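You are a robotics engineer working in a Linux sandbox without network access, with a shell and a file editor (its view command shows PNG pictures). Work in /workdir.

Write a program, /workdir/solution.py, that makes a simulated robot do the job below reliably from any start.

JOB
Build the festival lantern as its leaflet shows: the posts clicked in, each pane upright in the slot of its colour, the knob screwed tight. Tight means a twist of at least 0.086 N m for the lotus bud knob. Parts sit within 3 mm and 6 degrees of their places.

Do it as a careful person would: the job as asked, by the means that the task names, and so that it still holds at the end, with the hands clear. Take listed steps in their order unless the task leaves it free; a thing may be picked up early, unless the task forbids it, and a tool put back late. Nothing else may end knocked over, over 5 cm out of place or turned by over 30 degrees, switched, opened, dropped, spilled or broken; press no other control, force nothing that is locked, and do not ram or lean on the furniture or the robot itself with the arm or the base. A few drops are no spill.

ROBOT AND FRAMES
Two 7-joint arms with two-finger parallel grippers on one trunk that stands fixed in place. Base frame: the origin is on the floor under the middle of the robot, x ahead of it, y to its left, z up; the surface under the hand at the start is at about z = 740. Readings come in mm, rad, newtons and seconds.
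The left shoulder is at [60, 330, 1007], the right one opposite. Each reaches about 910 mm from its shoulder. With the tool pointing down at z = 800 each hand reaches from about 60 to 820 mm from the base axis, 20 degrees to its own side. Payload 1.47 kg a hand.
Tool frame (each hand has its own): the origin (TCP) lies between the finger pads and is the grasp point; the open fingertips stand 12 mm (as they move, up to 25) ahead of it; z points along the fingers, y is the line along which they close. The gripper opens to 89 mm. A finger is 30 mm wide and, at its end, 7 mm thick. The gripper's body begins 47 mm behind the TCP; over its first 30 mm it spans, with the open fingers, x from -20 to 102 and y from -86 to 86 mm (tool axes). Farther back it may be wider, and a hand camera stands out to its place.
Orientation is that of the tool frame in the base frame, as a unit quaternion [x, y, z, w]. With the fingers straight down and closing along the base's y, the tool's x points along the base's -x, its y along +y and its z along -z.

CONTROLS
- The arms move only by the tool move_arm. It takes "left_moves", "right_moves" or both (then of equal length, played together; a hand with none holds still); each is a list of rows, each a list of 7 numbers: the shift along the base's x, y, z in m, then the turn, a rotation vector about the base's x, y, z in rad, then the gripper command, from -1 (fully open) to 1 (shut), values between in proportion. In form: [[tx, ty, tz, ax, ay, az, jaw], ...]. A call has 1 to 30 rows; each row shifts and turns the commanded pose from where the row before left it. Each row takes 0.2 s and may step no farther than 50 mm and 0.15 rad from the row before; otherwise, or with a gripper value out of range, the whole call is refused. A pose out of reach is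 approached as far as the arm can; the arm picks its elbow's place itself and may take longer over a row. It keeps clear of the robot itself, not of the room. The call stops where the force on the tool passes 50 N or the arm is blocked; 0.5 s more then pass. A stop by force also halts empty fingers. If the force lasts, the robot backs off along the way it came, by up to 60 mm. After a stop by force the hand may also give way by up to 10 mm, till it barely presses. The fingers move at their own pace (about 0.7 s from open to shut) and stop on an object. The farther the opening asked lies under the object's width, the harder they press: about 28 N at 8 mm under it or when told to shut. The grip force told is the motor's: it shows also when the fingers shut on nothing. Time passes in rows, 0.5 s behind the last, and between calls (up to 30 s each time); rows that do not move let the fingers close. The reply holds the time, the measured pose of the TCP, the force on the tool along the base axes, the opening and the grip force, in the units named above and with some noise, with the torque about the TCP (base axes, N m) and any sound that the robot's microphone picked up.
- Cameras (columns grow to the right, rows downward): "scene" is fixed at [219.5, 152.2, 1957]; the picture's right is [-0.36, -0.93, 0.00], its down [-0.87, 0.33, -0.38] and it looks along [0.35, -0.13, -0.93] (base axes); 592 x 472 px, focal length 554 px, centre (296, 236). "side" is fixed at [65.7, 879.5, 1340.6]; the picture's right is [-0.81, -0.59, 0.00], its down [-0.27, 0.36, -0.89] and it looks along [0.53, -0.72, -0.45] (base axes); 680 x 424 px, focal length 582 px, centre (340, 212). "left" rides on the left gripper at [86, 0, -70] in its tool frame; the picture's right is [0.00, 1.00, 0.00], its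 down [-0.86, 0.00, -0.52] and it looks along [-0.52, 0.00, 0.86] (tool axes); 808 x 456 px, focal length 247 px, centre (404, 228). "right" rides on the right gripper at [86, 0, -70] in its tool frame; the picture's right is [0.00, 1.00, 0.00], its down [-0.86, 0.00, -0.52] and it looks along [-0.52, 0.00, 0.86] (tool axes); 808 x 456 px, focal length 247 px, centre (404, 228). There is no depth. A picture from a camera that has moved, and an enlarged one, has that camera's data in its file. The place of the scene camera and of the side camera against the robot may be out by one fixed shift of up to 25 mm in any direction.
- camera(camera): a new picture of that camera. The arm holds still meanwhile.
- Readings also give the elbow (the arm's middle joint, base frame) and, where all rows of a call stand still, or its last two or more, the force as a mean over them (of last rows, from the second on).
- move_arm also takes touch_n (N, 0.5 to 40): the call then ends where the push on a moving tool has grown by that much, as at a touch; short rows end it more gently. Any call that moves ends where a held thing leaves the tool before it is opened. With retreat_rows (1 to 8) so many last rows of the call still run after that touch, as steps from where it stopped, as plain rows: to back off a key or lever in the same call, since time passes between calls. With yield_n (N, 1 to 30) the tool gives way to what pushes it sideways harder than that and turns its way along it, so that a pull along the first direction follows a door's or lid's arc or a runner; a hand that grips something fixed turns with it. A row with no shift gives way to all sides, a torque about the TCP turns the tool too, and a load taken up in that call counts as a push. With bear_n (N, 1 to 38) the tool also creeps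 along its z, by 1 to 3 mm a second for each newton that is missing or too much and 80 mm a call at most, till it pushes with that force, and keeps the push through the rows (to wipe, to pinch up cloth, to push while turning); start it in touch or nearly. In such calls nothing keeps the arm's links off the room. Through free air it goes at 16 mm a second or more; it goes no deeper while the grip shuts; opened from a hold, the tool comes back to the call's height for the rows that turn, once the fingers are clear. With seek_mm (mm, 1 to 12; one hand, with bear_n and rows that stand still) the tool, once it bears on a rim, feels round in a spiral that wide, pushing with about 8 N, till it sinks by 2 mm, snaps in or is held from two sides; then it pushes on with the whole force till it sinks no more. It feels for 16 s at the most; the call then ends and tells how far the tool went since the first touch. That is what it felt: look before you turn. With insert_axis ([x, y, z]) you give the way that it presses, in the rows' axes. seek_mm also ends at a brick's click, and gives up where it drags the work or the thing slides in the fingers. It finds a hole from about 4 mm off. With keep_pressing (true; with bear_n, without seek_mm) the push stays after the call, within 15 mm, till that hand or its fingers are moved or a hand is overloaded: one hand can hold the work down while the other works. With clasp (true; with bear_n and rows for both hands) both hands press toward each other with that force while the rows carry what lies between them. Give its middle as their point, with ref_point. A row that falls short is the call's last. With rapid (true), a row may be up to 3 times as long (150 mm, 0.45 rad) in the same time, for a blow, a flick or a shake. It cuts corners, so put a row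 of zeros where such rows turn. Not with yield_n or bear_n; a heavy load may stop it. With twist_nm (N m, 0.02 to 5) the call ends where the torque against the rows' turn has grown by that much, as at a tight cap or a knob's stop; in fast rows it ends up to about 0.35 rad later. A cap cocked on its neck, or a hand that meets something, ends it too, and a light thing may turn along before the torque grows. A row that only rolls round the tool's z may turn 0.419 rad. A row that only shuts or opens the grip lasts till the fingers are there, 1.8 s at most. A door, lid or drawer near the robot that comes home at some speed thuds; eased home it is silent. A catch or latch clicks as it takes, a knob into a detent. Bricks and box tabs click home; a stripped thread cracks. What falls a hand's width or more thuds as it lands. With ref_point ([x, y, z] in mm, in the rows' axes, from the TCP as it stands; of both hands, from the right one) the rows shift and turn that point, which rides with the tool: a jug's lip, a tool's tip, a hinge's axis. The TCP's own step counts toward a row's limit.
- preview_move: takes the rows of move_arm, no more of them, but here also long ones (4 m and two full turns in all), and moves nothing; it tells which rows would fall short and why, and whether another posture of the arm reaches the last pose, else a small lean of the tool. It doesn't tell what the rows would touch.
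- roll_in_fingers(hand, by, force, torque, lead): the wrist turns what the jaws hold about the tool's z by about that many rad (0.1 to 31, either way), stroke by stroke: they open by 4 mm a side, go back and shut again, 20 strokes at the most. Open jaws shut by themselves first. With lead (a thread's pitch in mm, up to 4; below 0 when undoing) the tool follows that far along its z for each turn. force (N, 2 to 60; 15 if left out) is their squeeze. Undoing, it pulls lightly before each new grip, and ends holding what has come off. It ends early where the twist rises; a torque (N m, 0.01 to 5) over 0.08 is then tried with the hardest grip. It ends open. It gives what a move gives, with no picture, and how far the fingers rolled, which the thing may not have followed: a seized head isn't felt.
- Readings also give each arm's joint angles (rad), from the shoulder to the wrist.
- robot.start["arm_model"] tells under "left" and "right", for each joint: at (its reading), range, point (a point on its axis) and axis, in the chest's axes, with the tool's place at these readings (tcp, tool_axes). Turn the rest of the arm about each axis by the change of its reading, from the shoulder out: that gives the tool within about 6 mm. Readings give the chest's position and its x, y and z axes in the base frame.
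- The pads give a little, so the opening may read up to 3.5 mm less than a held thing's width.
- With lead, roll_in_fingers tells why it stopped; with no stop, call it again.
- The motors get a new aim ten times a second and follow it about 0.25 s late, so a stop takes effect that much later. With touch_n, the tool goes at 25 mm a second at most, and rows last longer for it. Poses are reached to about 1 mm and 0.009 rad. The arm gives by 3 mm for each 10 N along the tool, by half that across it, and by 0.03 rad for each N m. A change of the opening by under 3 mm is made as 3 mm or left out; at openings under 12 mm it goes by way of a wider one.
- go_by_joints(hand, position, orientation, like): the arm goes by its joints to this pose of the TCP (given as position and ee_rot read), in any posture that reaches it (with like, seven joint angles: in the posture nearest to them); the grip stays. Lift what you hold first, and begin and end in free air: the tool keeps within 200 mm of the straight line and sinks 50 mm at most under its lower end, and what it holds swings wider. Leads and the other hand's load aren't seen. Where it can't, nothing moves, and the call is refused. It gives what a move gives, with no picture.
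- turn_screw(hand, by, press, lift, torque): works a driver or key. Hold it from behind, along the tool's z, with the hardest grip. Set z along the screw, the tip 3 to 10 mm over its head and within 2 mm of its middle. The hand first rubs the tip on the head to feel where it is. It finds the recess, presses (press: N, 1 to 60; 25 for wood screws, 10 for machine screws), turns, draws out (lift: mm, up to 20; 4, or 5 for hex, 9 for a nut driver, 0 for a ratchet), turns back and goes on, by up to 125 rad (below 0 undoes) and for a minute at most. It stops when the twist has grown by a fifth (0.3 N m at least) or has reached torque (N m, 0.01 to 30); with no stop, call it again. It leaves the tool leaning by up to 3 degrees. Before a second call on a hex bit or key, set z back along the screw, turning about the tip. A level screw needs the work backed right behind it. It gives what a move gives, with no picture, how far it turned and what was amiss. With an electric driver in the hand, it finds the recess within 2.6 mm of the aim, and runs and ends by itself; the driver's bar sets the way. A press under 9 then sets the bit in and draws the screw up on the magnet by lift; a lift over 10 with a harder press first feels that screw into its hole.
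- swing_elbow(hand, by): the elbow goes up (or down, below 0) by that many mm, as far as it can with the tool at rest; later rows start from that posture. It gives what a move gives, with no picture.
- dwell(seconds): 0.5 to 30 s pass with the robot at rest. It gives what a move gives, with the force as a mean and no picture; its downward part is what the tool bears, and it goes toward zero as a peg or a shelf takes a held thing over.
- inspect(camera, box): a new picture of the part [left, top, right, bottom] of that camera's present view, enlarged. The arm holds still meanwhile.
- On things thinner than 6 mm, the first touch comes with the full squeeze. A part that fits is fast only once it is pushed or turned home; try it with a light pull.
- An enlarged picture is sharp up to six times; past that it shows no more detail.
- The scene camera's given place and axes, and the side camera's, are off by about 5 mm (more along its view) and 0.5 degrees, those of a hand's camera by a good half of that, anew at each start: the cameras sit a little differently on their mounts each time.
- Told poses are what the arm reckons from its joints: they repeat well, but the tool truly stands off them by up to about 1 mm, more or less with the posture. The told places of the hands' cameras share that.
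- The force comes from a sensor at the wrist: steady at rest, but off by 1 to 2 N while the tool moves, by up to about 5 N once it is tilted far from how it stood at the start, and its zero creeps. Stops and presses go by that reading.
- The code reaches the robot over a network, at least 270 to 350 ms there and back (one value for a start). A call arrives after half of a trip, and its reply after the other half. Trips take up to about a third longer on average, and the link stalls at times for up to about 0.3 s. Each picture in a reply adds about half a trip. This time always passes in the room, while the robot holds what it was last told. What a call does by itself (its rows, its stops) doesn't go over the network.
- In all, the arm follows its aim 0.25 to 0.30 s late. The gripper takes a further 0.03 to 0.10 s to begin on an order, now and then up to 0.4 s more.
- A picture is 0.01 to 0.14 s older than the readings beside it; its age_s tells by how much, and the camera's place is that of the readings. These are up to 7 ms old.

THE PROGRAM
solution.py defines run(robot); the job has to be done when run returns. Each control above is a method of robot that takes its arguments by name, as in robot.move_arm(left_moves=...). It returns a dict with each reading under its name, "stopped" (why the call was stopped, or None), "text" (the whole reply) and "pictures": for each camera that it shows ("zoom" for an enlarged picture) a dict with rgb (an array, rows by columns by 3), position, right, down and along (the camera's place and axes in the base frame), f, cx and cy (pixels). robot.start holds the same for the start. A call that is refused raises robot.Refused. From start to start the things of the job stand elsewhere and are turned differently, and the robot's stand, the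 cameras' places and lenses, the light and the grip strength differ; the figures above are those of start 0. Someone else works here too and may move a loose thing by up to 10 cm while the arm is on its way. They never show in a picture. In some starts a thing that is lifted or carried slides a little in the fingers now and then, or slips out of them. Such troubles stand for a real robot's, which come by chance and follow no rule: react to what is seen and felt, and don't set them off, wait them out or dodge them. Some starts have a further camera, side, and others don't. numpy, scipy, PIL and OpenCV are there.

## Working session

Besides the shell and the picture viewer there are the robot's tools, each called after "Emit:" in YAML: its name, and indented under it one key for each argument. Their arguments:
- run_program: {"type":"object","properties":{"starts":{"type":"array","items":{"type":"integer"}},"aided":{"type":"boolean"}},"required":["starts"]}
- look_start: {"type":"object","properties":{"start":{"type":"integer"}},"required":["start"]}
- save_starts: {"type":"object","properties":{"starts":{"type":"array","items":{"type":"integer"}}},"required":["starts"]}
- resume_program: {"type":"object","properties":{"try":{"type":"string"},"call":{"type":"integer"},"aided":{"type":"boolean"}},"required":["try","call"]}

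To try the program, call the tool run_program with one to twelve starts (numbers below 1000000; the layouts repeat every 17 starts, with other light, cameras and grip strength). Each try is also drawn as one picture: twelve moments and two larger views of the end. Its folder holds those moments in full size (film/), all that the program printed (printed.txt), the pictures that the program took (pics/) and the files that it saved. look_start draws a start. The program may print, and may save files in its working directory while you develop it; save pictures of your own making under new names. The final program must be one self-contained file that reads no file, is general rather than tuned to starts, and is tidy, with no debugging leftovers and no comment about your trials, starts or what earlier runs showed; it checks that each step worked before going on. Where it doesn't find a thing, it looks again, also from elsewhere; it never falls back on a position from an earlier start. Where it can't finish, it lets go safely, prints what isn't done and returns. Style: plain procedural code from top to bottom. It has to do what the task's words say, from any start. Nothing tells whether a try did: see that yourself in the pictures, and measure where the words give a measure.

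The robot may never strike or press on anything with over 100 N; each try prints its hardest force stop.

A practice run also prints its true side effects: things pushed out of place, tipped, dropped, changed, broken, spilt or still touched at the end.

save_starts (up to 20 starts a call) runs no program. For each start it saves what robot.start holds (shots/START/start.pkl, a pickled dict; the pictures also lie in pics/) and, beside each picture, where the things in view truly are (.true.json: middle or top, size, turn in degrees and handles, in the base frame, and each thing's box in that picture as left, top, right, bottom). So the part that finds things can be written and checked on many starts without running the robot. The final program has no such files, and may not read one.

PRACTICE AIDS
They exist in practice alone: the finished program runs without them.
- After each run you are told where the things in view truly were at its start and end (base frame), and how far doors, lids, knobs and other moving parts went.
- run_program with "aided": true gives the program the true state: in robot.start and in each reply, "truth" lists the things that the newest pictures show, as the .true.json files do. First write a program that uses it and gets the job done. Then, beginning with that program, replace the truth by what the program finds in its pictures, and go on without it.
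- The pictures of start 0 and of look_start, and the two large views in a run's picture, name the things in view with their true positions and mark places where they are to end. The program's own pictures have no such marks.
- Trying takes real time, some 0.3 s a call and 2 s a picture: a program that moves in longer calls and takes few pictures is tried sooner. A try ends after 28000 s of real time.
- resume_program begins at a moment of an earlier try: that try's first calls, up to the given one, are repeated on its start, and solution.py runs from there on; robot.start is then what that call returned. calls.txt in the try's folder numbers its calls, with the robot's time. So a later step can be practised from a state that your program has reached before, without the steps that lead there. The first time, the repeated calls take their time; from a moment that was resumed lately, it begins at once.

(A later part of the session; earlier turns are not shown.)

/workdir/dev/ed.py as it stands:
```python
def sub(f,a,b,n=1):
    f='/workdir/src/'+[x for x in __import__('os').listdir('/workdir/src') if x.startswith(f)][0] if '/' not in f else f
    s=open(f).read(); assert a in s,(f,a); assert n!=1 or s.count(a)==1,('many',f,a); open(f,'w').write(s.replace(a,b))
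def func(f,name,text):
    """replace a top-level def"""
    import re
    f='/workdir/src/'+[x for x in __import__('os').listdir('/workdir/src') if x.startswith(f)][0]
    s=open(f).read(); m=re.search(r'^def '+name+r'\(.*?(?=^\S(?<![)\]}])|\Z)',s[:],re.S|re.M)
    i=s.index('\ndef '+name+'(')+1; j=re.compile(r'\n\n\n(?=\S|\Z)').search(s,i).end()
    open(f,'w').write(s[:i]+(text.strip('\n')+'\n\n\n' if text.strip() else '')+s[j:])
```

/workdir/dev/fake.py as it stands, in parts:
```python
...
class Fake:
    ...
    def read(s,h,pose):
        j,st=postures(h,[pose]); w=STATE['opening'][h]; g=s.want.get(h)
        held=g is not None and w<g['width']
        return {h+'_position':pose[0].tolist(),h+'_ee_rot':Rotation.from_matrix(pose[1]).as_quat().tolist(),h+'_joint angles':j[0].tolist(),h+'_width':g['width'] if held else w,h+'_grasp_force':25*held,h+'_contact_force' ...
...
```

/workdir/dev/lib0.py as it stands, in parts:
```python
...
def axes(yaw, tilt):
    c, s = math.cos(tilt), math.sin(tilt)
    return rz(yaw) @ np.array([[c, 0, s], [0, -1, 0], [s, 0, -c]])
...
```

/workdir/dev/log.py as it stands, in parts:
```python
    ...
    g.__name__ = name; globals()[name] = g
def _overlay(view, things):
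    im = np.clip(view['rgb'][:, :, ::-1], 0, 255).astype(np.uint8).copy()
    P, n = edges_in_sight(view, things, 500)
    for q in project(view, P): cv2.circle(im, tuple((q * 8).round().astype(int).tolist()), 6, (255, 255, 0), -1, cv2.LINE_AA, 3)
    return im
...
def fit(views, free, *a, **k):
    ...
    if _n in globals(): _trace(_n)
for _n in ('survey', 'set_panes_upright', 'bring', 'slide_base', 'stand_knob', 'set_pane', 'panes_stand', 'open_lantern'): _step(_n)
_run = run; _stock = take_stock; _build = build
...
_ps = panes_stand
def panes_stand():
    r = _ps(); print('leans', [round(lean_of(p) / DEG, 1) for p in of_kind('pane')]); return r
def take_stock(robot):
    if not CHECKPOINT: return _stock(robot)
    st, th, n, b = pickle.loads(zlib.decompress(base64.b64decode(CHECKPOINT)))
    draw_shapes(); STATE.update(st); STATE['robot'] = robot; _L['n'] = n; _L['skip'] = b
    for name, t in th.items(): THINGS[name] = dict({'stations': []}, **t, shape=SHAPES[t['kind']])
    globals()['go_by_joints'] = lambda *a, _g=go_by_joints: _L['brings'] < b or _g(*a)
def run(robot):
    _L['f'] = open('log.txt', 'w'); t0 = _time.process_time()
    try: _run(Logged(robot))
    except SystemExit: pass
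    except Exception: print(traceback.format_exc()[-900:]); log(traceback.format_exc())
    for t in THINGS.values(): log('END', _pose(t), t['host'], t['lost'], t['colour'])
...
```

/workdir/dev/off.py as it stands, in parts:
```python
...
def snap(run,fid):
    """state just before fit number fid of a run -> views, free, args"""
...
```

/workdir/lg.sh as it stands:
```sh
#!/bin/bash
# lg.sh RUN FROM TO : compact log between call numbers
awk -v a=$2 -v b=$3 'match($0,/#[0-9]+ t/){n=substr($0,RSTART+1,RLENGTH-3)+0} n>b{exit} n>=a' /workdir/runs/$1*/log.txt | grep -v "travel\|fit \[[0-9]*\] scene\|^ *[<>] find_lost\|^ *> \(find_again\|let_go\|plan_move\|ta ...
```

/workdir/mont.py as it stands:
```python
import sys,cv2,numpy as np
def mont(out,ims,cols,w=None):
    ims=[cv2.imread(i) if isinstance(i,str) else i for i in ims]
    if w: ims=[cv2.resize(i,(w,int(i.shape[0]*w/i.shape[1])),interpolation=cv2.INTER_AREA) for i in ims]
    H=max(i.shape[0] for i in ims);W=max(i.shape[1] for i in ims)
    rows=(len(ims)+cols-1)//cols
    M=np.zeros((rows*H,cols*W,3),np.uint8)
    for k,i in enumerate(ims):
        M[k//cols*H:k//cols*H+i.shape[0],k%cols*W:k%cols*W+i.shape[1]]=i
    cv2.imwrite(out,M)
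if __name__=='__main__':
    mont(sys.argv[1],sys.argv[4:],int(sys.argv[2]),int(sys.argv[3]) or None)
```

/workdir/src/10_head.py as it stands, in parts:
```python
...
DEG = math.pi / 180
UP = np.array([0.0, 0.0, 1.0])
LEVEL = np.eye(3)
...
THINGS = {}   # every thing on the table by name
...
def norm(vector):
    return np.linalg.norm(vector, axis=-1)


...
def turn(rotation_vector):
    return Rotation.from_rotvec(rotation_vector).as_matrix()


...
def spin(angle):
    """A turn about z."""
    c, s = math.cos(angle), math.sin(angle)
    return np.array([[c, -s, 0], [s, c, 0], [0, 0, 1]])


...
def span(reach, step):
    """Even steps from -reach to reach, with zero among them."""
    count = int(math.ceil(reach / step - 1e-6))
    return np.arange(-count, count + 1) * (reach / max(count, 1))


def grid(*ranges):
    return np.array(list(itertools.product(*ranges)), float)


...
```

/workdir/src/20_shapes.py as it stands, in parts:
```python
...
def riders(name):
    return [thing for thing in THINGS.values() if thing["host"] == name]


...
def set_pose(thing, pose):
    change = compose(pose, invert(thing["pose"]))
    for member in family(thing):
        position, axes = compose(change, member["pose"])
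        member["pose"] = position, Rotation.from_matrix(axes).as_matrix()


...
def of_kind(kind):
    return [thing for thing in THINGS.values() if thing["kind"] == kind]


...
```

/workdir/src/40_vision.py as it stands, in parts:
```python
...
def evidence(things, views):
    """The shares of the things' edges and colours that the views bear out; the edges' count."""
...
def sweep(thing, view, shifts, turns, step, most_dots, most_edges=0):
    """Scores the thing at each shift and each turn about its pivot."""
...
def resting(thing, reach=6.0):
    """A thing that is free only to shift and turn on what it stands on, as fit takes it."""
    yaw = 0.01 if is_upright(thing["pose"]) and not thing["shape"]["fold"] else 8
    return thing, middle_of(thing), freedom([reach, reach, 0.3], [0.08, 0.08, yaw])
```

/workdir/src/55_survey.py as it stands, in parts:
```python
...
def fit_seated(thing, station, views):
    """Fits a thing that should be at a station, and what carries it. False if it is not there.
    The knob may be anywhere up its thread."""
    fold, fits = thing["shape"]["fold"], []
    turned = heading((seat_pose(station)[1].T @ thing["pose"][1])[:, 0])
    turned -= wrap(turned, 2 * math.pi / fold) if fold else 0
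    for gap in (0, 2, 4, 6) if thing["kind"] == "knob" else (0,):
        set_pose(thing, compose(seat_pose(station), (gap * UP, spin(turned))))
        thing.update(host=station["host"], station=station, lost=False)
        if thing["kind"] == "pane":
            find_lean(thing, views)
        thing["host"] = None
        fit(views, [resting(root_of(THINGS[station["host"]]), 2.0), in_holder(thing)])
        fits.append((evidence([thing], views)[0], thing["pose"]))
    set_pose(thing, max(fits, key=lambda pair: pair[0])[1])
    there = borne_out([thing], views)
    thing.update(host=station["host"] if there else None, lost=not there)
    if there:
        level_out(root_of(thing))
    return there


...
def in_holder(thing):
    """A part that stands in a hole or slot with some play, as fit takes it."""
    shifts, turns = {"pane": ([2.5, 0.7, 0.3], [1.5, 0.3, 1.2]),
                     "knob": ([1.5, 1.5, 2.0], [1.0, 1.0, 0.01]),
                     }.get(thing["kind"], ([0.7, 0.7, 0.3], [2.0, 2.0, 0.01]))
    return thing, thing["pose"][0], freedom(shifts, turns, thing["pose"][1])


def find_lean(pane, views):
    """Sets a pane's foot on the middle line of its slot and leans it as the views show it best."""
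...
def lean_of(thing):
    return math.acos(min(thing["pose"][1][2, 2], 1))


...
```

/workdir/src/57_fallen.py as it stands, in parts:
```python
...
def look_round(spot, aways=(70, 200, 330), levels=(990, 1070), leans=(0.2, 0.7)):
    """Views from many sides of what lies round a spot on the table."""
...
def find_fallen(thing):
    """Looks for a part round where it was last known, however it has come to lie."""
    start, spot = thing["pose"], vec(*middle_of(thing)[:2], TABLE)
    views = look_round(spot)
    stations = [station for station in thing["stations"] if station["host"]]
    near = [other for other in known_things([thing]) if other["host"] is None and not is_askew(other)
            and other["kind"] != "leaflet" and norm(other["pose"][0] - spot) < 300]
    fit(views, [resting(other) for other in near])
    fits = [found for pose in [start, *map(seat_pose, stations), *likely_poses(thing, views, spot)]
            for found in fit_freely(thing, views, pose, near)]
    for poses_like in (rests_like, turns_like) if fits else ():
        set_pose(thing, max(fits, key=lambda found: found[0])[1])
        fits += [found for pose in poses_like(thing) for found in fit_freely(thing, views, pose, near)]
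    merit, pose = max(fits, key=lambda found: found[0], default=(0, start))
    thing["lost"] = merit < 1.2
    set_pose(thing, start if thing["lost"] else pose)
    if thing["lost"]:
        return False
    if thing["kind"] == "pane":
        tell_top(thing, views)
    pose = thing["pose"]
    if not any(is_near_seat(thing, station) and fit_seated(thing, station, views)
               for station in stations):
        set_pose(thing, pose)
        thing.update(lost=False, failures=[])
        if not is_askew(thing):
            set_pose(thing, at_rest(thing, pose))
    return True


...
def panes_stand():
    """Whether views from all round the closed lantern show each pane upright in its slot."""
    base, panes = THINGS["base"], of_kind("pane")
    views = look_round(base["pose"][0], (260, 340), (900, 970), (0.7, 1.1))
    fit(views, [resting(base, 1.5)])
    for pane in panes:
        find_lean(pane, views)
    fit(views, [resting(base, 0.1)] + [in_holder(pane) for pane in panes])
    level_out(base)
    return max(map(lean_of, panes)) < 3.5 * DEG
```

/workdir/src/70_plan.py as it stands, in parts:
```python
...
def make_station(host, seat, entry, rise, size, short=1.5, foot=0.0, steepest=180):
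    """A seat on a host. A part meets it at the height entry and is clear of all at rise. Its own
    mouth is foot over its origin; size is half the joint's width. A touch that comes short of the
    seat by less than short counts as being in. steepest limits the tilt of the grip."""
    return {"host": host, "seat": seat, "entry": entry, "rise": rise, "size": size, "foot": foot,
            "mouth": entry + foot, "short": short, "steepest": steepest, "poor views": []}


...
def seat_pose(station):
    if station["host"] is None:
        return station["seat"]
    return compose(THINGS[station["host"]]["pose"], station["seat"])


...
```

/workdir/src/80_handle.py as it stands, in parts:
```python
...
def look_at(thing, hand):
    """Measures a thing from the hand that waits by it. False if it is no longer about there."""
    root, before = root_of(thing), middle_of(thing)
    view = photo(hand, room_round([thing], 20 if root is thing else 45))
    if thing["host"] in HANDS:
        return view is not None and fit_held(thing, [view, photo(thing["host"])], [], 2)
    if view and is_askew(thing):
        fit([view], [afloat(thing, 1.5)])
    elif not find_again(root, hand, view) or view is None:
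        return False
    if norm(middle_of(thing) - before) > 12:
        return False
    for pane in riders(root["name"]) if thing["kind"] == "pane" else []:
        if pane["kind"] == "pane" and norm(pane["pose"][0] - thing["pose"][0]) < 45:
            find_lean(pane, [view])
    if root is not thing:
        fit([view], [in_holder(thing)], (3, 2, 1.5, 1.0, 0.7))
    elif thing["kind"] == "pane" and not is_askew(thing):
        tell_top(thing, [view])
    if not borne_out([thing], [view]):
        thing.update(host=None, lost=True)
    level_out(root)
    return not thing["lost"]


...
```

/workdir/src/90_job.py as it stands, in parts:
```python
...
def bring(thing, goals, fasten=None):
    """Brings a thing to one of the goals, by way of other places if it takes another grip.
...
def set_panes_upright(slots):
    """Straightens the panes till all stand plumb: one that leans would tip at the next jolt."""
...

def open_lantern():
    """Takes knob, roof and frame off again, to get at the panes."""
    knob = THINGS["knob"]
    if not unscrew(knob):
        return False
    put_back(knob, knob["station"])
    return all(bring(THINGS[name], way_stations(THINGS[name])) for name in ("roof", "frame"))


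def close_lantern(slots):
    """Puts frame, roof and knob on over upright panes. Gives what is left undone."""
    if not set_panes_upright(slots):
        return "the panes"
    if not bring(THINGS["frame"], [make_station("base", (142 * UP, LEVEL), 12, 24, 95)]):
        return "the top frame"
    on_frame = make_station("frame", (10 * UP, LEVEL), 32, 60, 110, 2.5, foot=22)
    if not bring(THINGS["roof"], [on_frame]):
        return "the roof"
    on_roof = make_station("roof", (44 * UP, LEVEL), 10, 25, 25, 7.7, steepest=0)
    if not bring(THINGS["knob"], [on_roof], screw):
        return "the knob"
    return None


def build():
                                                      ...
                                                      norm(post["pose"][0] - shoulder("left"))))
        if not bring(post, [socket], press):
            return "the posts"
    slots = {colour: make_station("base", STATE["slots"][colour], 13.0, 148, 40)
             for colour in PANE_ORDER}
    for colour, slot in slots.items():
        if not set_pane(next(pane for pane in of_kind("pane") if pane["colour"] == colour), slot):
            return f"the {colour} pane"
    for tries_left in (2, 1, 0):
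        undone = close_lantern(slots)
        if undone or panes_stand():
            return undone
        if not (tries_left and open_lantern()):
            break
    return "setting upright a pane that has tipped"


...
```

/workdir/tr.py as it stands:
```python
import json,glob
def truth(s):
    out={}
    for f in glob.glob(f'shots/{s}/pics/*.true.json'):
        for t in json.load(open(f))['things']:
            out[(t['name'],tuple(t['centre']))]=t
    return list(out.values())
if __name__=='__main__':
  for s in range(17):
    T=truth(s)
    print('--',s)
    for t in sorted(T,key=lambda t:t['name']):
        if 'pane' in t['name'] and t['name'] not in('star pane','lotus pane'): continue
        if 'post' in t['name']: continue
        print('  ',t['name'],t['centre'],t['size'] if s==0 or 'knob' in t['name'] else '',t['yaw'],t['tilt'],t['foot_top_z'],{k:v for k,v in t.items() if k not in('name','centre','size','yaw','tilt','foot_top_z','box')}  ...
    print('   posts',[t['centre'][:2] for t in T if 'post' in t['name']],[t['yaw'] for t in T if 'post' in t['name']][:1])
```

```bash
cd /workdir && cat > /tmp/e.py <<'E'
exec(open('/workdir/dev/ed.py').read())
func('57','panes_stand','''def panes_stand():
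    """Whether no view from round the closed lantern shows a pane tipped against a rail."""
    base, stand = THINGS["base"], True
    views = look_round(base["pose"][0], (260, 340), (900, 970), (0.7, 1.1))
    for pane in of_kind("pane"):
        (foot, axes), shares = pane["pose"], []
        for lean in (7, -7, 0):
            set_pose(pane, (foot, turn(lean * DEG * axes[:, 0]) @ axes))
            fit(views, [resting(base, 1.5), in_holder(pane)])
            shares.append(evidence([pane], views)[0])
        stand &= max(shares) < max(shares[-1] + 0.2, 0.72)
    return stand
''')
func('90','open_lantern','')
func('80','unscrew','')
func('90','close_lantern','')
sub('90','''    for tries_left in (2, 1, 0):
        undone = close_lantern(slots)
        if undone or panes_stand():
            return undone
        if not (tries_left and open_lantern()):
            break
    return "setting upright a pane that has tipped"
''','''    if not set_panes_upright(slots):
        return "setting the panes upright"
    if not bring(THINGS["frame"], [make_station("base", (142 * UP, LEVEL), 12, 24, 95)]):
        return "the top frame"
    on_frame = make_station("frame", (10 * UP, LEVEL), 32, 60, 110, 2.5, foot=22)
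    if not bring(THINGS["roof"], [on_frame]):
        return "the roof"
    on_roof = make_station("roof", (44 * UP, LEVEL), 10, 25, 25, 7.7, steepest=0)
    if not bring(THINGS["knob"], [on_roof], screw):
        return "the knob"
    return None if panes_stand() else "setting upright a pane that has tipped under the roof"
''')
E
cat dev/ed.py; python3 /tmp/e.py; sed -i "s/, 'open_lantern'): _step/): _step/; s/^def _overlay(view, things):/def _overlay(view, things):\n    if not things: return np.zeros((9, 9, 3), np.uint8)/" dev/log.py; grep -n "^def \|^$" src/90_job.py | tail -12 | tr '\n' ' '; echo; for s in 1 2 4 5 6 8 9; do echo "== $s"; grep -h "DROP\|FOUND\|CHECKPOINT" runs/027_start$s/log.txt | sed 's/^ *//; s/  */ /g; s/\[ /[/g; s/\.[0-9]*//g; s/bamboo //; s/askew/a/; s/TRUTH/T/' | awk '/^CHECKPOINT/{ck=$2;next}{print ck, $0}' | grep -v "lamp\|drum at\|True drum\|knob\|frame" | cut -c1-150; done | awk '/^==/{print;next} /DROP/{next} {print}' | head -90
```

```text
def sub(f,a,b,n=1):
    f='/workdir/src/'+[x for x in __import__('os').listdir('/workdir/src') if x.startswith(f)][0] if '/' not in f else f
    s=open(f).read(); assert a in s,(f,a); assert n!=1 or s.count(a)==1,('many',f,a); open(f,'w').write(s.replace(a,b))
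def func(f,name,text):
    """replace a top-level def"""
    import re
    f='/workdir/src/'+[x for x in __import__('os').listdir('/workdir/src') if x.startswith(f)][0]
    s=open(f).read(); m=re.search(r'^def '+name+r'\(.*?(?=^\S(?<![)\]}])|\Z)',s[:],re.S|re.M)
    i=s.index('\ndef '+name+'(')+1; j=re.compile(r'\n\n\n(?=\S|\Z)').search(s,i).end()
    open(f,'w').write(s[:i]+(text.strip('\n')+'\n\n\n' if text.strip() else '')+s[j:])
86: 87: 88:def set_pane(pane, slot): 97: 98: 99:def set_panes_upright(slots): 112: 113: 114:def build(): 148: 149: 150:def run(robot): 
== 1
229 FOUND True post 2 [587 83 820] z [-6 -29 95] None a True T ['lantern post [588, 83, 821] yaw -106 tilt 17']
341 FOUND True post 1 [589 60 812] z [-0 0 100 ] block a False T []
341 FOUND True post 1 [589 60 812] z [-0 0 100 ] block a False T []
341 FOUND True post 1 [589 60 812] z [-0 0 100 ] block a False T []
341 FOUND True post 1 [589 60 812] z [-0 0 100 ] block a False T []
341 FOUND True post 1 [589 60 812] z [-0 0 100 ] block a False T []
341 FOUND True post 1 [589 59 812] z [-0 0 100 ] block a False T []
341 FOUND True post 1 [589 60 812] z [-0 0 100 ] block a False T []
341 FOUND True post 1 [589 59 812] z [-0 -0 100 ] block a False T []
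341 FOUND True post 1 [589 60 812] z [-0 0 100 ] block a False T []
644 FOUND True post 6 [586 63 812] z [0 -0 100 ] None a True T ['lantern post [194, 312, 746] yaw 135 tilt 90']
754 FOUND True pane 5 [646 -300 812] z [32 -0 94] None a True T ['hare pane [647, -301, 812] yaw -91 tilt 19']
844 FOUND True pane 6 [484 -265 768] z [-58 -81 -0] None a True T ['lotus pane [485, -265, 769] yaw -127 tilt 90', 'hare pane [647, -301, 812] yaw -91
1373 FOUND True pane 2 [770 -299 804] z [-9 0 99] rack a False T []
1732 FOUND False roof [458 -70 913] z [0 1 100 ] None a True T ['lantern roof [482, -319, 772] yaw -80 tilt 0']
1732 FOUND True roof [481 -320 732] z [-0 0 -100 ] None a True T ['lantern roof [482, -319, 772] yaw -80 tilt 0']
== 2
334 FOUND True post 3 [750 39 746 ] z [-20 -97 0 ] None a False T ['lantern post [750, 39, 746] yaw -12 tilt 90']
376 FOUND True post 6 [667 203 830] z [-0 -0 100 ] None a True T ['lantern post [667, 204, 831] yaw -64 tilt 0', 'lantern post [750, 39, 746] yaw -12 
558 FOUND True pane 6 [567 -160 804] z [-9 0 99] rack a False T []
691 FOUND True pane 4 [604 -94 791] z [-46 54 69] None a True T ['carp pane [605, -94, 791] yaw -120 tilt 46']
785 FOUND True pane 2 [650 -49 769] z [-10 99 0] None a True T ['drum pane [651, -50, 769] yaw -84 tilt 90']
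== 4
370 FOUND True post 6 [609 160 830] z [0 -0 100 ] None a True T ['lantern post [609, 161, 831] yaw -62 tilt 0']
448 FOUND False post 5 [641 163 990] z [0 -0 100 ] None a True T []
448 FOUND False post 5 [631 317 746] z [-88 46 0 ] None a False T []
448 FOUND False post 5 [993 -484 746] z [53 -84 -0 ] None a False T []
448 FOUND False post 5 [1048 -571 746] z [-53 84 0 ] None a False T []
448 FOUND False post 5 [816 -178 746] z [24 97 0 ] None a False T []
448 FOUND False post 5 [641 163 990] z [0 -0 100 ] None a True T []
787 FOUND True pane 1 [608 -220 763] z [-92 -6 -36] None a True T ['star pane [607, -221, 764] yaw -86 tilt 111']
787 FOUND True pane 1 [618 -219 764] z [-99 -7 -0] None a True T ['star pane [618, -219, 764] yaw -85 tilt 90']
929 FOUND True pane 4 [710 -207 785] z [82 4 56] None a True T ['carp pane [709, -208, 786] yaw -87 tilt 56']
1028 FOUND True pane 2 [761 -212 804] z [9 0 99] rack a False T []
1028 FOUND True pane 2 [768 -301 777] z [4 -99 2] None a True T ['drum pane [768, -302, 777] yaw -18 tilt 88']
1200 FOUND True roof [807 -436 762 ] z [0 -0 100] None a False T ['lantern roof [808, -437, 762] yaw 140 tilt 0']
1429 r = _ff(thing); log('FOUND', r, thing['name'], middle_of(thing), 'z', thing['pose'][1][:, 2] * 100, thing['host'], 'a', is_askew(thing), 'T', _tr
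== 5
203 FOUND True post 2 [618 135 812] z [-0 -1 100 ] block a False T []
203 FOUND True post 2 [618 135 812] z [-0 -1 100 ] block a False T []
203 FOUND True post 2 [618 135 812] z [0 -1 100 ] block a False T []
203 FOUND True post 2 [618 135 812] z [0 -0 100 ] block a False T []
203 FOUND True post 2 [617 135 812] z [0 -0 100 ] block a False T []
421 FOUND True post 4 [602 137 769 ] z [-98 16 -0] None a True T ['lantern post [601, 138, 769] yaw -99 tilt 90']
674 FOUND True pane 3 [646 -105 742] z [-64 76 0 ] None a False T ['moon pane [646, -105, 742] yaw 40 tilt 90']
784 FOUND True pane 6 [611 -84 769] z [45 89 0] None a True T ['lotus pane [611, -85, 770] yaw -27 tilt 90']
874 FOUND True pane 1 [681 -238 817] z [-32 0 94] None a True T ['star pane [682, -238, 818] yaw -90 tilt 19']
== 6
194 FOUND True post 1 [591 18 771] z [-90 -18 38] None a True T ['lantern post [591, 18, 771] yaw 162 tilt 68']
347 FOUND True post 6 [505 85 775] z [-44 -89 -3] None a True T ['lantern post [505, 84, 776] yaw -27 tilt 92']
347 FOUND False post 6 [412 -356 746 ] z [-99 6 -0] None a False T ['lantern post [412, -356, 748] yaw -92 tilt 88']
347 FOUND False post 6 [412 -356 746 ] z [-99 6 -0] None a False T ['lantern post [412, -356, 748] yaw -92 tilt 88']
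347 FOUND False post 6 [437 -358 751] z [-99 7 0] None a True T ['lantern post [439, -358, 764] yaw -76 tilt 74']
347 FOUND False post 6 [437 -358 751] z [-99 7 0] None a True T ['lantern post [439, -358, 764] yaw -76 tilt 74']
347 FOUND False post 6 [438 -356 744] z [-99 7 -0] None a False T ['lantern post [444, -356, 761] yaw -76 tilt 77']
347 FOUND False post 6 [438 -356 744] z [-99 7 -0] None a False T ['lantern post [444, -356, 761] yaw -76 tilt 77']
848 FOUND True pane 2 [616 -15 753] z [28 96 0] None a True T ['hare pane [616, -15, 754] yaw 164 tilt 90']
892 FOUND True pane 4 [637 -151 804] z [9 2 99] rack a False T ['hare pane [616, -15, 754] yaw 164 tilt 90']
967 FOUND True pane 1 [467 -193 753] z [-95 -24 -19] None a True T ['lotus pane [468, -194, 754] yaw -76 tilt 101', 'hare pane [616, -15, 754] yaw 164
== 8
216 FOUND False post 2 [566 -29 990] z [0 -1 100 ] None a True T ['lantern post [695, -35, 746] yaw -136 tilt 90']
216 FOUND True post 2 [694 -36 746] z [69 -71 -0 ] None a False T ['lantern post [695, -35, 746] yaw -136 tilt 90']
361 FOUND False post 4 [664 163 989] z [0 -0 100 ] None a True T ['lantern post [611, 224, 746] yaw -116 tilt 90']
361 FOUND False post 4 [970 -16 746] z [80 -59 0 ] None a False T ['lantern post [611, 224, 746] yaw -116 tilt 90']
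361 FOUND False post 4 [664 163 989] z [0 -0 100 ] None a True T ['lantern post [611, 224, 746] yaw -116 tilt 90']
662 FOUND True pane 2 [481 -201 745] z [-81 -57 -0] None a True T ['hare pane [482, -201, 746] yaw 125 tilt 90']
819 FOUND True pane 6 [661 -16 742] z [-21 97 0 ] None a False T ['star pane [662, -16, 742] yaw -167 tilt 90']
955 FOUND True pane 5 [656 -21 751] z [-48 87 8] None a True T ['drum pane [657, -20, 752] yaw -150 tilt 85']
1061 FOUND True roof [708 -239 774] z [4 -11 99] None a True T ['lantern roof [709, -239, 775] yaw 49 tilt 7']
== 9
360 FOUND False post 4 [558 10 989] z [-0 -0 100 ] None a True T ['lantern post [753, -19, 746] yaw 171 tilt 90']
360 FOUND True post 4 [753 -19 746] z [-15 -98 0 ] None a False T ['lantern post [753, -19, 746] yaw 171 tilt 90']
468 FOUND True post 6 [711 -12 746] z [-50 -86 -0 ] None a False T ['lantern post [753, -19, 746] yaw 171 tilt 90', 'lantern post [712, -11, 746] yaw 
605 FOUND True pane 2 [597 -216 799] z [-1 -1 100 ] None a True T ['hare pane [597, -216, 799] yaw -50 tilt 1']
798 FOUND True pane 6 [762 -344 742] z [0 -100 -0 ] None a False T ['star pane [763, -344, 744] yaw 0 tilt 88']
899 FOUND True pane 3 [573 -191 742] z [-23 97 -0 ] None a False T ['carp pane [573, -191, 742] yaw -166 tilt 90']
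1168 FOUND True roof [741 -415 762 ] z [-0 0 100] None a False T ['lantern roof [742, -416, 762] yaw 12 tilt 0']
1374 r = _ff(thing); log('FOUND', r, thing['name'], middle_of(thing), 'z', thing['pose'][1][:, 2] * 100, thing['host'], 'a', is_askew(thing), 'T', _tr
```

```bash
cd /workdir && W=150 ./lg.sh 027_start1 341 400 | sed 's/ T \[[^]]*\]//' | grep -v "^fit.*scene\|^[<>] \(look_round\|park\|go_and\|likely\|fit_freely\|find_missing\)" | head -75
```

```text
#343 t861 l18 [421. 701.1 1038.7] F [-0.3 -0.6 0.1] w 88.8 0.1 
#344 t862 l1 [420.9 699.9 1039.6] F [-0.4 -0.5 0.1] w 88.8 0.1 
#345 t864 r7 [589.2 60.6 926.7] F [0.3 -0.1 -0.1] w 26.9 0.0 
fit [641] right block [630.7 78.2 740.1] yaw -4.6 z [0.1 0. ] moved [-0.5 -0.2 0.1] 0.2deg ev 0.96 0.44 90
fit [642] right block [630.7 78.2 740.1] yaw -4.5 z [0.1 0.1] moved [-0. -0. 0.1] 0.1deg ev 0.96 0.44 90
fit [643] right post 1 [588.8 60. 745.3] yaw -4.5 z [0. 0.8] moved [-0.4 -1.4 0. ] 0.8deg ev 0.37 0.41 289
< look_at False 
< grasp False 
< take False 
> find_fallen post 1
#348 t874 r30 [420. -700.3 1040.8] F [0.3 0.1 -0.2] w 26.9 0.1 
#351 t879 l18 [568.5 128.3 989.2] F [-0.1 -0.3 0.2] w 88.8 0.1 
#353 t886 l28 [523.6 39.3 988.5] F [-0.2 -0.6 0.4] w 88.8 0.1 
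#354 t887 l1 [522.2 38.2 989.6] F [-0.4 -0.6 0.3] w 88.8 0.1 
#356 t895 l30 [619.8 334.8 989.6] F [0.2 -0.6 0.2] w 88.8 0.1 
#357 t897 l6 [622.7 390.6 990.5] F [0.1 -0.6 0.2] w 88.8 0.0 
#358 t898 l1 [622.5 389.1 990.1] F [0. -0.4 0.2] w 88.8 0.1 
#360 t902 l12 [420.7 700.5 1040.8] F [-0.4 -0.6 0.2] w 88.8 0.0 
#361 t907 r19 [640.9 -131.9 990.5] F [0. -0.1 -0.1] w 88.8 0.1 
#363 t911 r14 [607. -7.5 990.5] F [0.5 -0.4 0. ] w 88.8 0.1 
#365 t917 r24 [419.2 -700.8 1041.3] F [0.7 0. -0.2] w 88.8 0.0 
#366 t918 r1 [420.6 -699.7 1039.9] F [0.7 0.4 0.1] w 88.8 0.1 
> fit_seated post 1 @block [view:scene view:side view:left view:left view:left view:right]
< fit_seated True 
< find_fallen True (23s)
FOUND True post 1 [589.2 60.2 812.4] z [-0.5 0.2 100. ] block askew False TRUTH []
< plan_move [@base left grip0/12 2.55 5.76] 
> grasp post 1 left grip0/12 2.55
#369 t947 l24 [589.7 60.9 927.5] F [-0.2 -0.7 0.1] w 26.9 0.2 
fit [740] left block [630.2 78. 740.2] yaw -4.5 z [0. 0.] moved [-0.3 0.3 0.2] 0.0deg ev 0.97 0.46 146
fit [741] left post 1 [589. 57.4 745.2] yaw -171.7 z [0.2 1.1] moved [-0.2 -2. -0. ] 1.0deg ev 0.37 0.42 293
< look_at False 
< grasp False 
< take False 
> find_fallen post 1
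#372 t955 l24 [421. 700.6 1040.5] F [0. -0.4 0.1] w 26.9 0.1 
#375 t960 l18 [569.3 126.1 990.6] F [-0.3 -0.6 0.1] w 88.3 0.2 
#377 t968 l28 [524.4 36.8 990.8] F [-0.4 -0.5 -0.1] w 88.3 0.0 
#378 t969 l1 [523. 36.9 991.2] F [-0.1 -0.5 0.2] w 88.3 0.0 
#380 t976 l30 [621.1 332.6 990.5] F [0.3 -0.4 0.1] w 88.3 0.1 
#381 t978 l6 [624.3 387.6 990.8] F [0.3 -0.1 -0.1] w 88.3 0.1 
#383 t982 l12 [421.4 700.7 1040.2] F [-0.2 -0.7 0. ] w 88.3 0.0 
#384 t983 l1 [420.3 700.9 1040.3] F [-0.2 -0.7 0. ] w 88.3 0.1 
#385 t988 r19 [640.9 -134.8 991.4] F [0.5 -0.2 0.3] w 88.8 0.0 
#387 t992 r14 [607.1 -9.2 991.1] F [0.4 0. 0.3] w 88.8 0.1 
#389 t998 r23 [419.9 -700.7 1042.1] F [0.5 0.3 -0.3] w 88.8 0.2 
#390 t999 r1 [419.8 -700.8 1039.7] F [0.7 0.2 -0.1] w 88.8 0.0 
> fit_seated post 1 @block [view:scene view:side view:left view:left view:left view:right]
< fit_seated True 
< find_fallen True (25s)
FOUND True post 1 [589.2 60.3 812.4] z [-0.4 0.3 100. ] block askew False TRUTH []
< plan_move [@base right grip0/12 0.65 0.85] 
> grasp post 1 right grip0/12 0.65
#393 t1032 r30 [588.4 60.1 929.9] F [0.6 0.3 -0.3] w 26.9 0.1 
#394 t1033 r1 [588.6 59.7 928.7] F [1. 0. 0.4] w 26.9 0.0 
fit [838] right block [630.6 77.7 740.2] yaw -4.4 z [0.1 0.1] moved [0. 0.3 0.2] 0.1deg ev 0.98 0.42 89
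fit [839] right block [630.6 77.8 740.3] yaw -4.5 z [0.1 0.1] moved [0. 0. 0.3] 0.2deg ev 0.98 0.42 89
fit [840] right post 1 [589.4 57.6 745.4] yaw -4.5 z [-0.3 1.3] moved [-0.2 -1.9 -0. ] 1.0deg ev 0.31 0.47 289
< look_at False 
< grasp False 
< take False 
> find_fallen post 1
#397 t1042 r30 [419.5 -700.8 1041.3] F [0.7 0. -0.2] w 26.9 0.0 
#398 t1043 r1 [420. -699.6 1040.3] F [0.6 0.3 0. ] w 26.9 0.1 
```

```bash
cd /workdir && python3 mont.py v/a.png 3 600 runs/027_start1/f0643.jpg runs/027_start1/f0741.jpg runs/027_start1/f0840.jpg; grep -n "fit .* post 2 " runs/027_start5/log.txt | grep -v "scene post" | head -8 | cut -c1-170; sed -n '/^def borne_out/,/^$/p;/^def merit_of/,/^$/p;/^def is_askew/,/^$/p' src/50_find.py
```

```text
646:    fit [369] left post 2 [618.2 136.5 745.4] yaw -9.3 z [ 0.2 -0.1] moved [-0.3  0.3 -0.1] 0.1deg ev 0.77 0.70 289
737:    fit [467] left post 2 [621.3 137.8 745.2] yaw -18.5 z [-1.  -0.8] moved [ 1.1  1.2 -0.1] 0.9deg ev 0.43 0.48 289
818:    fit [565] left post 2 [619.1 137.8 745.3] yaw -9.9 z [-0.1 -0.4] moved [ 0.1  0.1 -0.1] 0.4deg ev 0.47 0.37 289
898:    fit [663] left post 2 [618.9 137.6 745.5] yaw -10.7 z [ 0.3 -0.7] moved [0.1 0.  0. ] 0.2deg ev 0.44 0.39 289
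978:    fit [760] left post 2 [618.4 137.1 745.4] yaw -9.8 z [ 0.6 -0.7] moved [-0.   0.2  0. ] 0.6deg ev 0.41 0.38 289
1057:    fit [857] left post 2 [620.5 136.  745.3] yaw -9.9 z [-0.8 -0.5] moved [1.6 0.6 0. ] 1.1deg ev 0.47 0.53 289
1077:    fit [858, 859, 860] left post 2 [558.7 -88.1 903. ] yaw -85.4 z [-1.1 -0.7] moved [0.9 0.1 0.8] 0.3deg ev 0.53 0.38 527
1079:    fit [861, 862, 863] left post 2 [556.5 -86.5 903.6] yaw -85.7 z [ 6.2 -6.1] moved [ 0.5  0.3 -0.3] 0.3deg ev 0.94 0.46 595
def is_askew(thing):
    """Whether a loose thing leans or lies on something, and so is not at rest on the table."""
    skin = thing["shape"]["skin"]
    off = carry(at_rest(thing, thing["pose"]), skin) - carry(thing["pose"], skin)
    return thing["host"] is None and norm(off).max() > 3.5

def borne_out(things, views):
    edges, colours, count = evidence(things, views)
    return count >= 20 and edges > 0.45 and colours > 0.25 and edges + colours > 0.9

def merit_of(thing, views):
    """How well the views agree with a thing as it is posed, for choosing between poses."""
    still = np.zeros((1, 3))
    return evidence(firm_family(thing), views)[0] + np.mean(
        [sweep(thing, view, still, still, 1.0, 150, 250) for view in views])
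```

View /workdir/v/a.png

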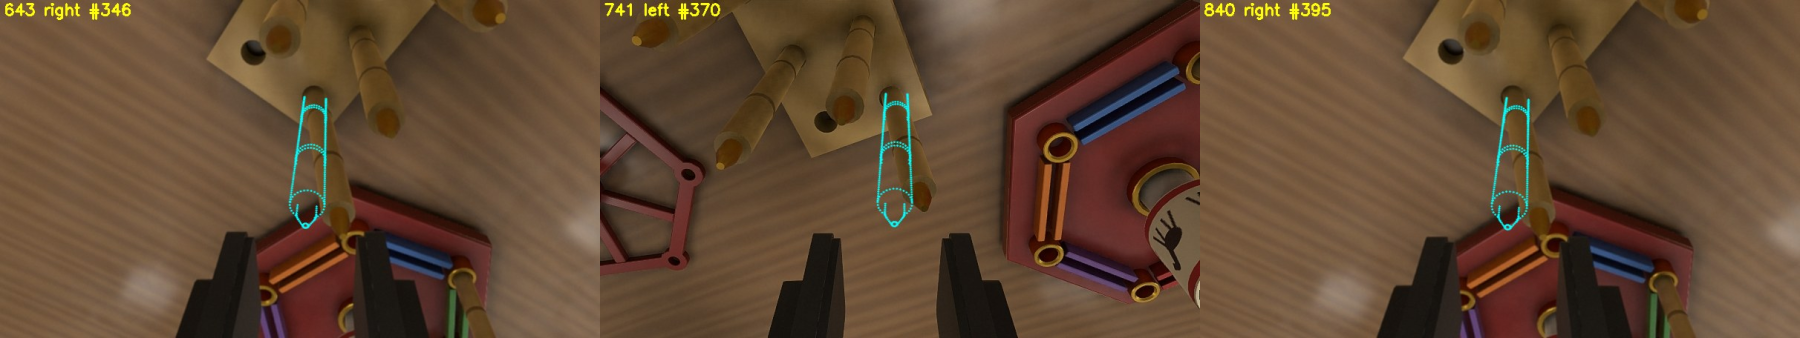

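```bash
cd /workdir && cat > /tmp/e.py <<'E'
exec(open('/workdir/dev/ed.py').read())
func('55','find_lean','''def find_lean(thing, views):
    """Leans a pane in its slot, or a post in its hole, as the views show it best."""
    foot, axes = seat_pose(thing["station"])
    if thing["kind"] == "pane":
        foot = foot + np.clip((thing["pose"][0] - foot) @ axes[:, 0], -9, 9) * axes[:, 0]
        axes = axes @ spin(0 if axes[:, 0] @ thing["pose"][1][:, 0] > 0 else math.pi)
        turns = np.outer(span(8 * DEG, 0.5 * DEG), axes[:, 0])
    elif thing["kind"] == "post" and evidence([thing], views)[0] < 0.7:
        turns = grid(span(8, 1), span(8, 1), [0]) * DEG
    else:
        return
    set_pose(thing, (foot, axes))
    scores = sum(sweep(thing, view, np.zeros((1, 3)), turns, 1.0, 200, 250) for view in views)
    set_pose(thing, (foot, turn(turns[scores.argmax()]) @ axes))
''')
sub('55','''        if thing["kind"] == "pane":
            find_lean(thing, views)
        thing["host"] = None''','''        find_lean(thing, views)
        thing["host"] = None''')
sub('80','''    for pane in riders(root["name"]) if thing["kind"] == "pane" else []:
        if pane["kind"] == "pane" and norm(pane["pose"][0] - thing["pose"][0]) < 45:
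            find_lean(pane, [view])
''','''    for rider in riders(root["name"]):
        if rider["kind"] == thing["kind"] and norm(rider["pose"][0] - thing["pose"][0]) < 45:
            find_lean(rider, [view])
''')
E
python3 /tmp/e.py; cat > dev/t14.py <<'E'
exec(open('/workdir/dev/off.py').read())
for run,fid in (('027_start1',643),('027_start1',741),('027_start5',467),('027_start5',565),('027_start5',369)):
    vs,free,a=snap(run,fid); p=free[0][0]; t0=time.time()
    for r in riders('block'):
        if norm(r['pose'][0]-p['pose'][0])<45: find_lean(r,vs)
    fit(vs,[in_holder(p)],*a); print(p['pose'][1][:2,2]/DEG,np.array(evidence([p],vs)),[round(lean_of(r)/DEG,1) for r in riders('block')],time.time()-t0)
E
python3 dev/t14.py; ls data/fallen | grep 027 | tr '\n' ' '; for a in "1 754 803" "5 874 924" "6 848 893" "8 955 1006"; do set -- $a; echo "== $1"; W=150 ./lg.sh 027_start$1 $2 $3 | grep "plan_move\|FOUND\|< bring" | cut -c1-100; done
```

```text
[ 0.94 -5.49] [  0.92   0.68 288.  ] [5.6, 0.1, 0.1, 0.1, 0.1] 0.7324018478393555
[ 0.75 -5.6 ] [  0.98   0.65 289.  ] [5.7, 0.0, 0.0, 0.0, 0.0] 0.693753719329834
[6.41 4.53] [  0.98   0.72 228.  ] [0.0, 7.9, 0.0, 0.0, 0.0, 0.0] 0.7520198822021484
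[6.75 4.63] [  0.92   0.69 288.  ] [0.1, 8.2, 0.1, 0.1, 0.1, 0.1] 0.7813727855682373
[ 0.17 -0.13] [  0.77   0.7  289.  ] [0.1, 0.2, 0.1, 0.1, 0.1, 0.1] 0.03270435333251953
027_start1_1043.pkl 027_start1_1141.pkl 027_start1_1240.pkl 027_start1_1338.pkl 027_start1_1437.pkl 027_start1_1575.pkl 027_start1_1696.pkl 027_start1_1877.pkl 027_start1_2244.pkl 027_start1_2438.pkl 027_start1_2640.pkl 027_start1_265.pkl 027_start1_2773.pkl 027_start1_2837.pkl 027_start1_529.pkl 027_start1_649.pkl 027_start1_747.pkl 027_start1_76.pkl 027_start1_846.pkl 027_start1_944.pkl 027_start2_1124.pkl 027_start2_1240.pkl 027_start2_1419.pkl 027_start2_1620.pkl 027_start2_1700.pkl 027_start2_286.pkl 027_start2_603.pkl 027_start2_75.pkl 027_start2_816.pkl 027_start2_987.pkl 027_start4_1061.pkl 027_start4_1159.pkl 027_start4_1325.pkl 027_start4_1416.pkl 027_start4_1535.pkl 027_start4_1659.pkl 027_start4_1758.pkl 027_start4_1893.pkl 027_start4_2018.pkl 027_start4_2178.pkl 027_start4_284.pkl 027_start4_55.pkl 027_start4_606.pkl 027_start4_712.pkl 027_start4_787.pkl 027_start4_876.pkl 027_start4_946.pkl 027_start5_1089.pkl 027_start5_1253.pkl 027_start5_1365.pkl 027_start5_1639.pkl 027_start5_375.pkl 027_start5_473.pkl 027_start5_571.pkl 027_start5_668.pkl 027_start5_765.pkl 027_start5_900.pkl 027_start5_92.pkl 027_start6_1050.pkl 027_start6_1192.pkl 027_start6_1348.pkl 027_start6_141.pkl 027_start6_1464.pkl 027_start6_2004.pkl 027_start6_2095.pkl 027_start6_286.pkl 027_start6_393.pkl 027_start6_511.pkl 027_start6_668.pkl 027_start6_790.pkl 027_start6_924.pkl 027_start8_1186.pkl 027_start8_1381.pkl 027_start8_1629.pkl 027_start8_348.pkl 027_start8_437.pkl 027_start8_587.pkl 027_start8_681.pkl 027_start8_808.pkl 027_start8_90.pkl 027_start8_985.pkl 027_start9_1090.pkl 027_start9_1255.pkl 027_start9_1411.pkl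 027_start9_1578.pkl 027_start9_1838.pkl 027_start9_1942.pkl 027_start9_314.pkl 027_start9_507.pkl 027_start9_56.pkl 027_start9_767.pkl 027_start9_856.pkl == 1
FOUND True pane 5 [646.7 -300.7 812.8] z [32.1 -0.2 94.7] None askew True TRUTH ['hare pane [647.0, 
< plan_move None 
< plan_move None 
< plan_move None 
< plan_move None 
< plan_move None 
< plan_move None 
< plan_move None 
< plan_move None 
< plan_move None 
< bring False (47s)
< plan_move [@base right grip0/5 0.00 0.00] 
== 5
FOUND True pane 1 [681. -238.4 817.8] z [-32.4 0. 94.6] None askew True TRUTH ['star pane [682.0, -2
< plan_move None 
< plan_move None 
< plan_move None 
< plan_move None 
< plan_move None 
< plan_move None 
< plan_move None 
< plan_move None 
< plan_move None 
< bring False (45s)
< plan_move [@base right grip0/5 0.00 3.14] 
== 6
FOUND True pane 2 [616.1 -15. 753.9] z [28. 96. 0.] None askew True TRUTH ['hare pane [616.0, -15.0,
< plan_move None 
< plan_move None 
< plan_move None 
< plan_move None 
< plan_move None 
< plan_move None 
< plan_move None 
< plan_move None 
< plan_move None 
< bring False (42s)
< plan_move [@base right grip0/5 3.14 0.00] 
== 8
FOUND True pane 5 [656.6 -21. 751.9] z [-48.1 87.3 8.4] None askew True TRUTH ['drum pane [657.0, -2
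< plan_move None 
< plan_move None 
< plan_move None 
< plan_move None 
< plan_move None 
< plan_move None 
< plan_move None 
< plan_move None 
< plan_move None 
< bring False (52s)
```

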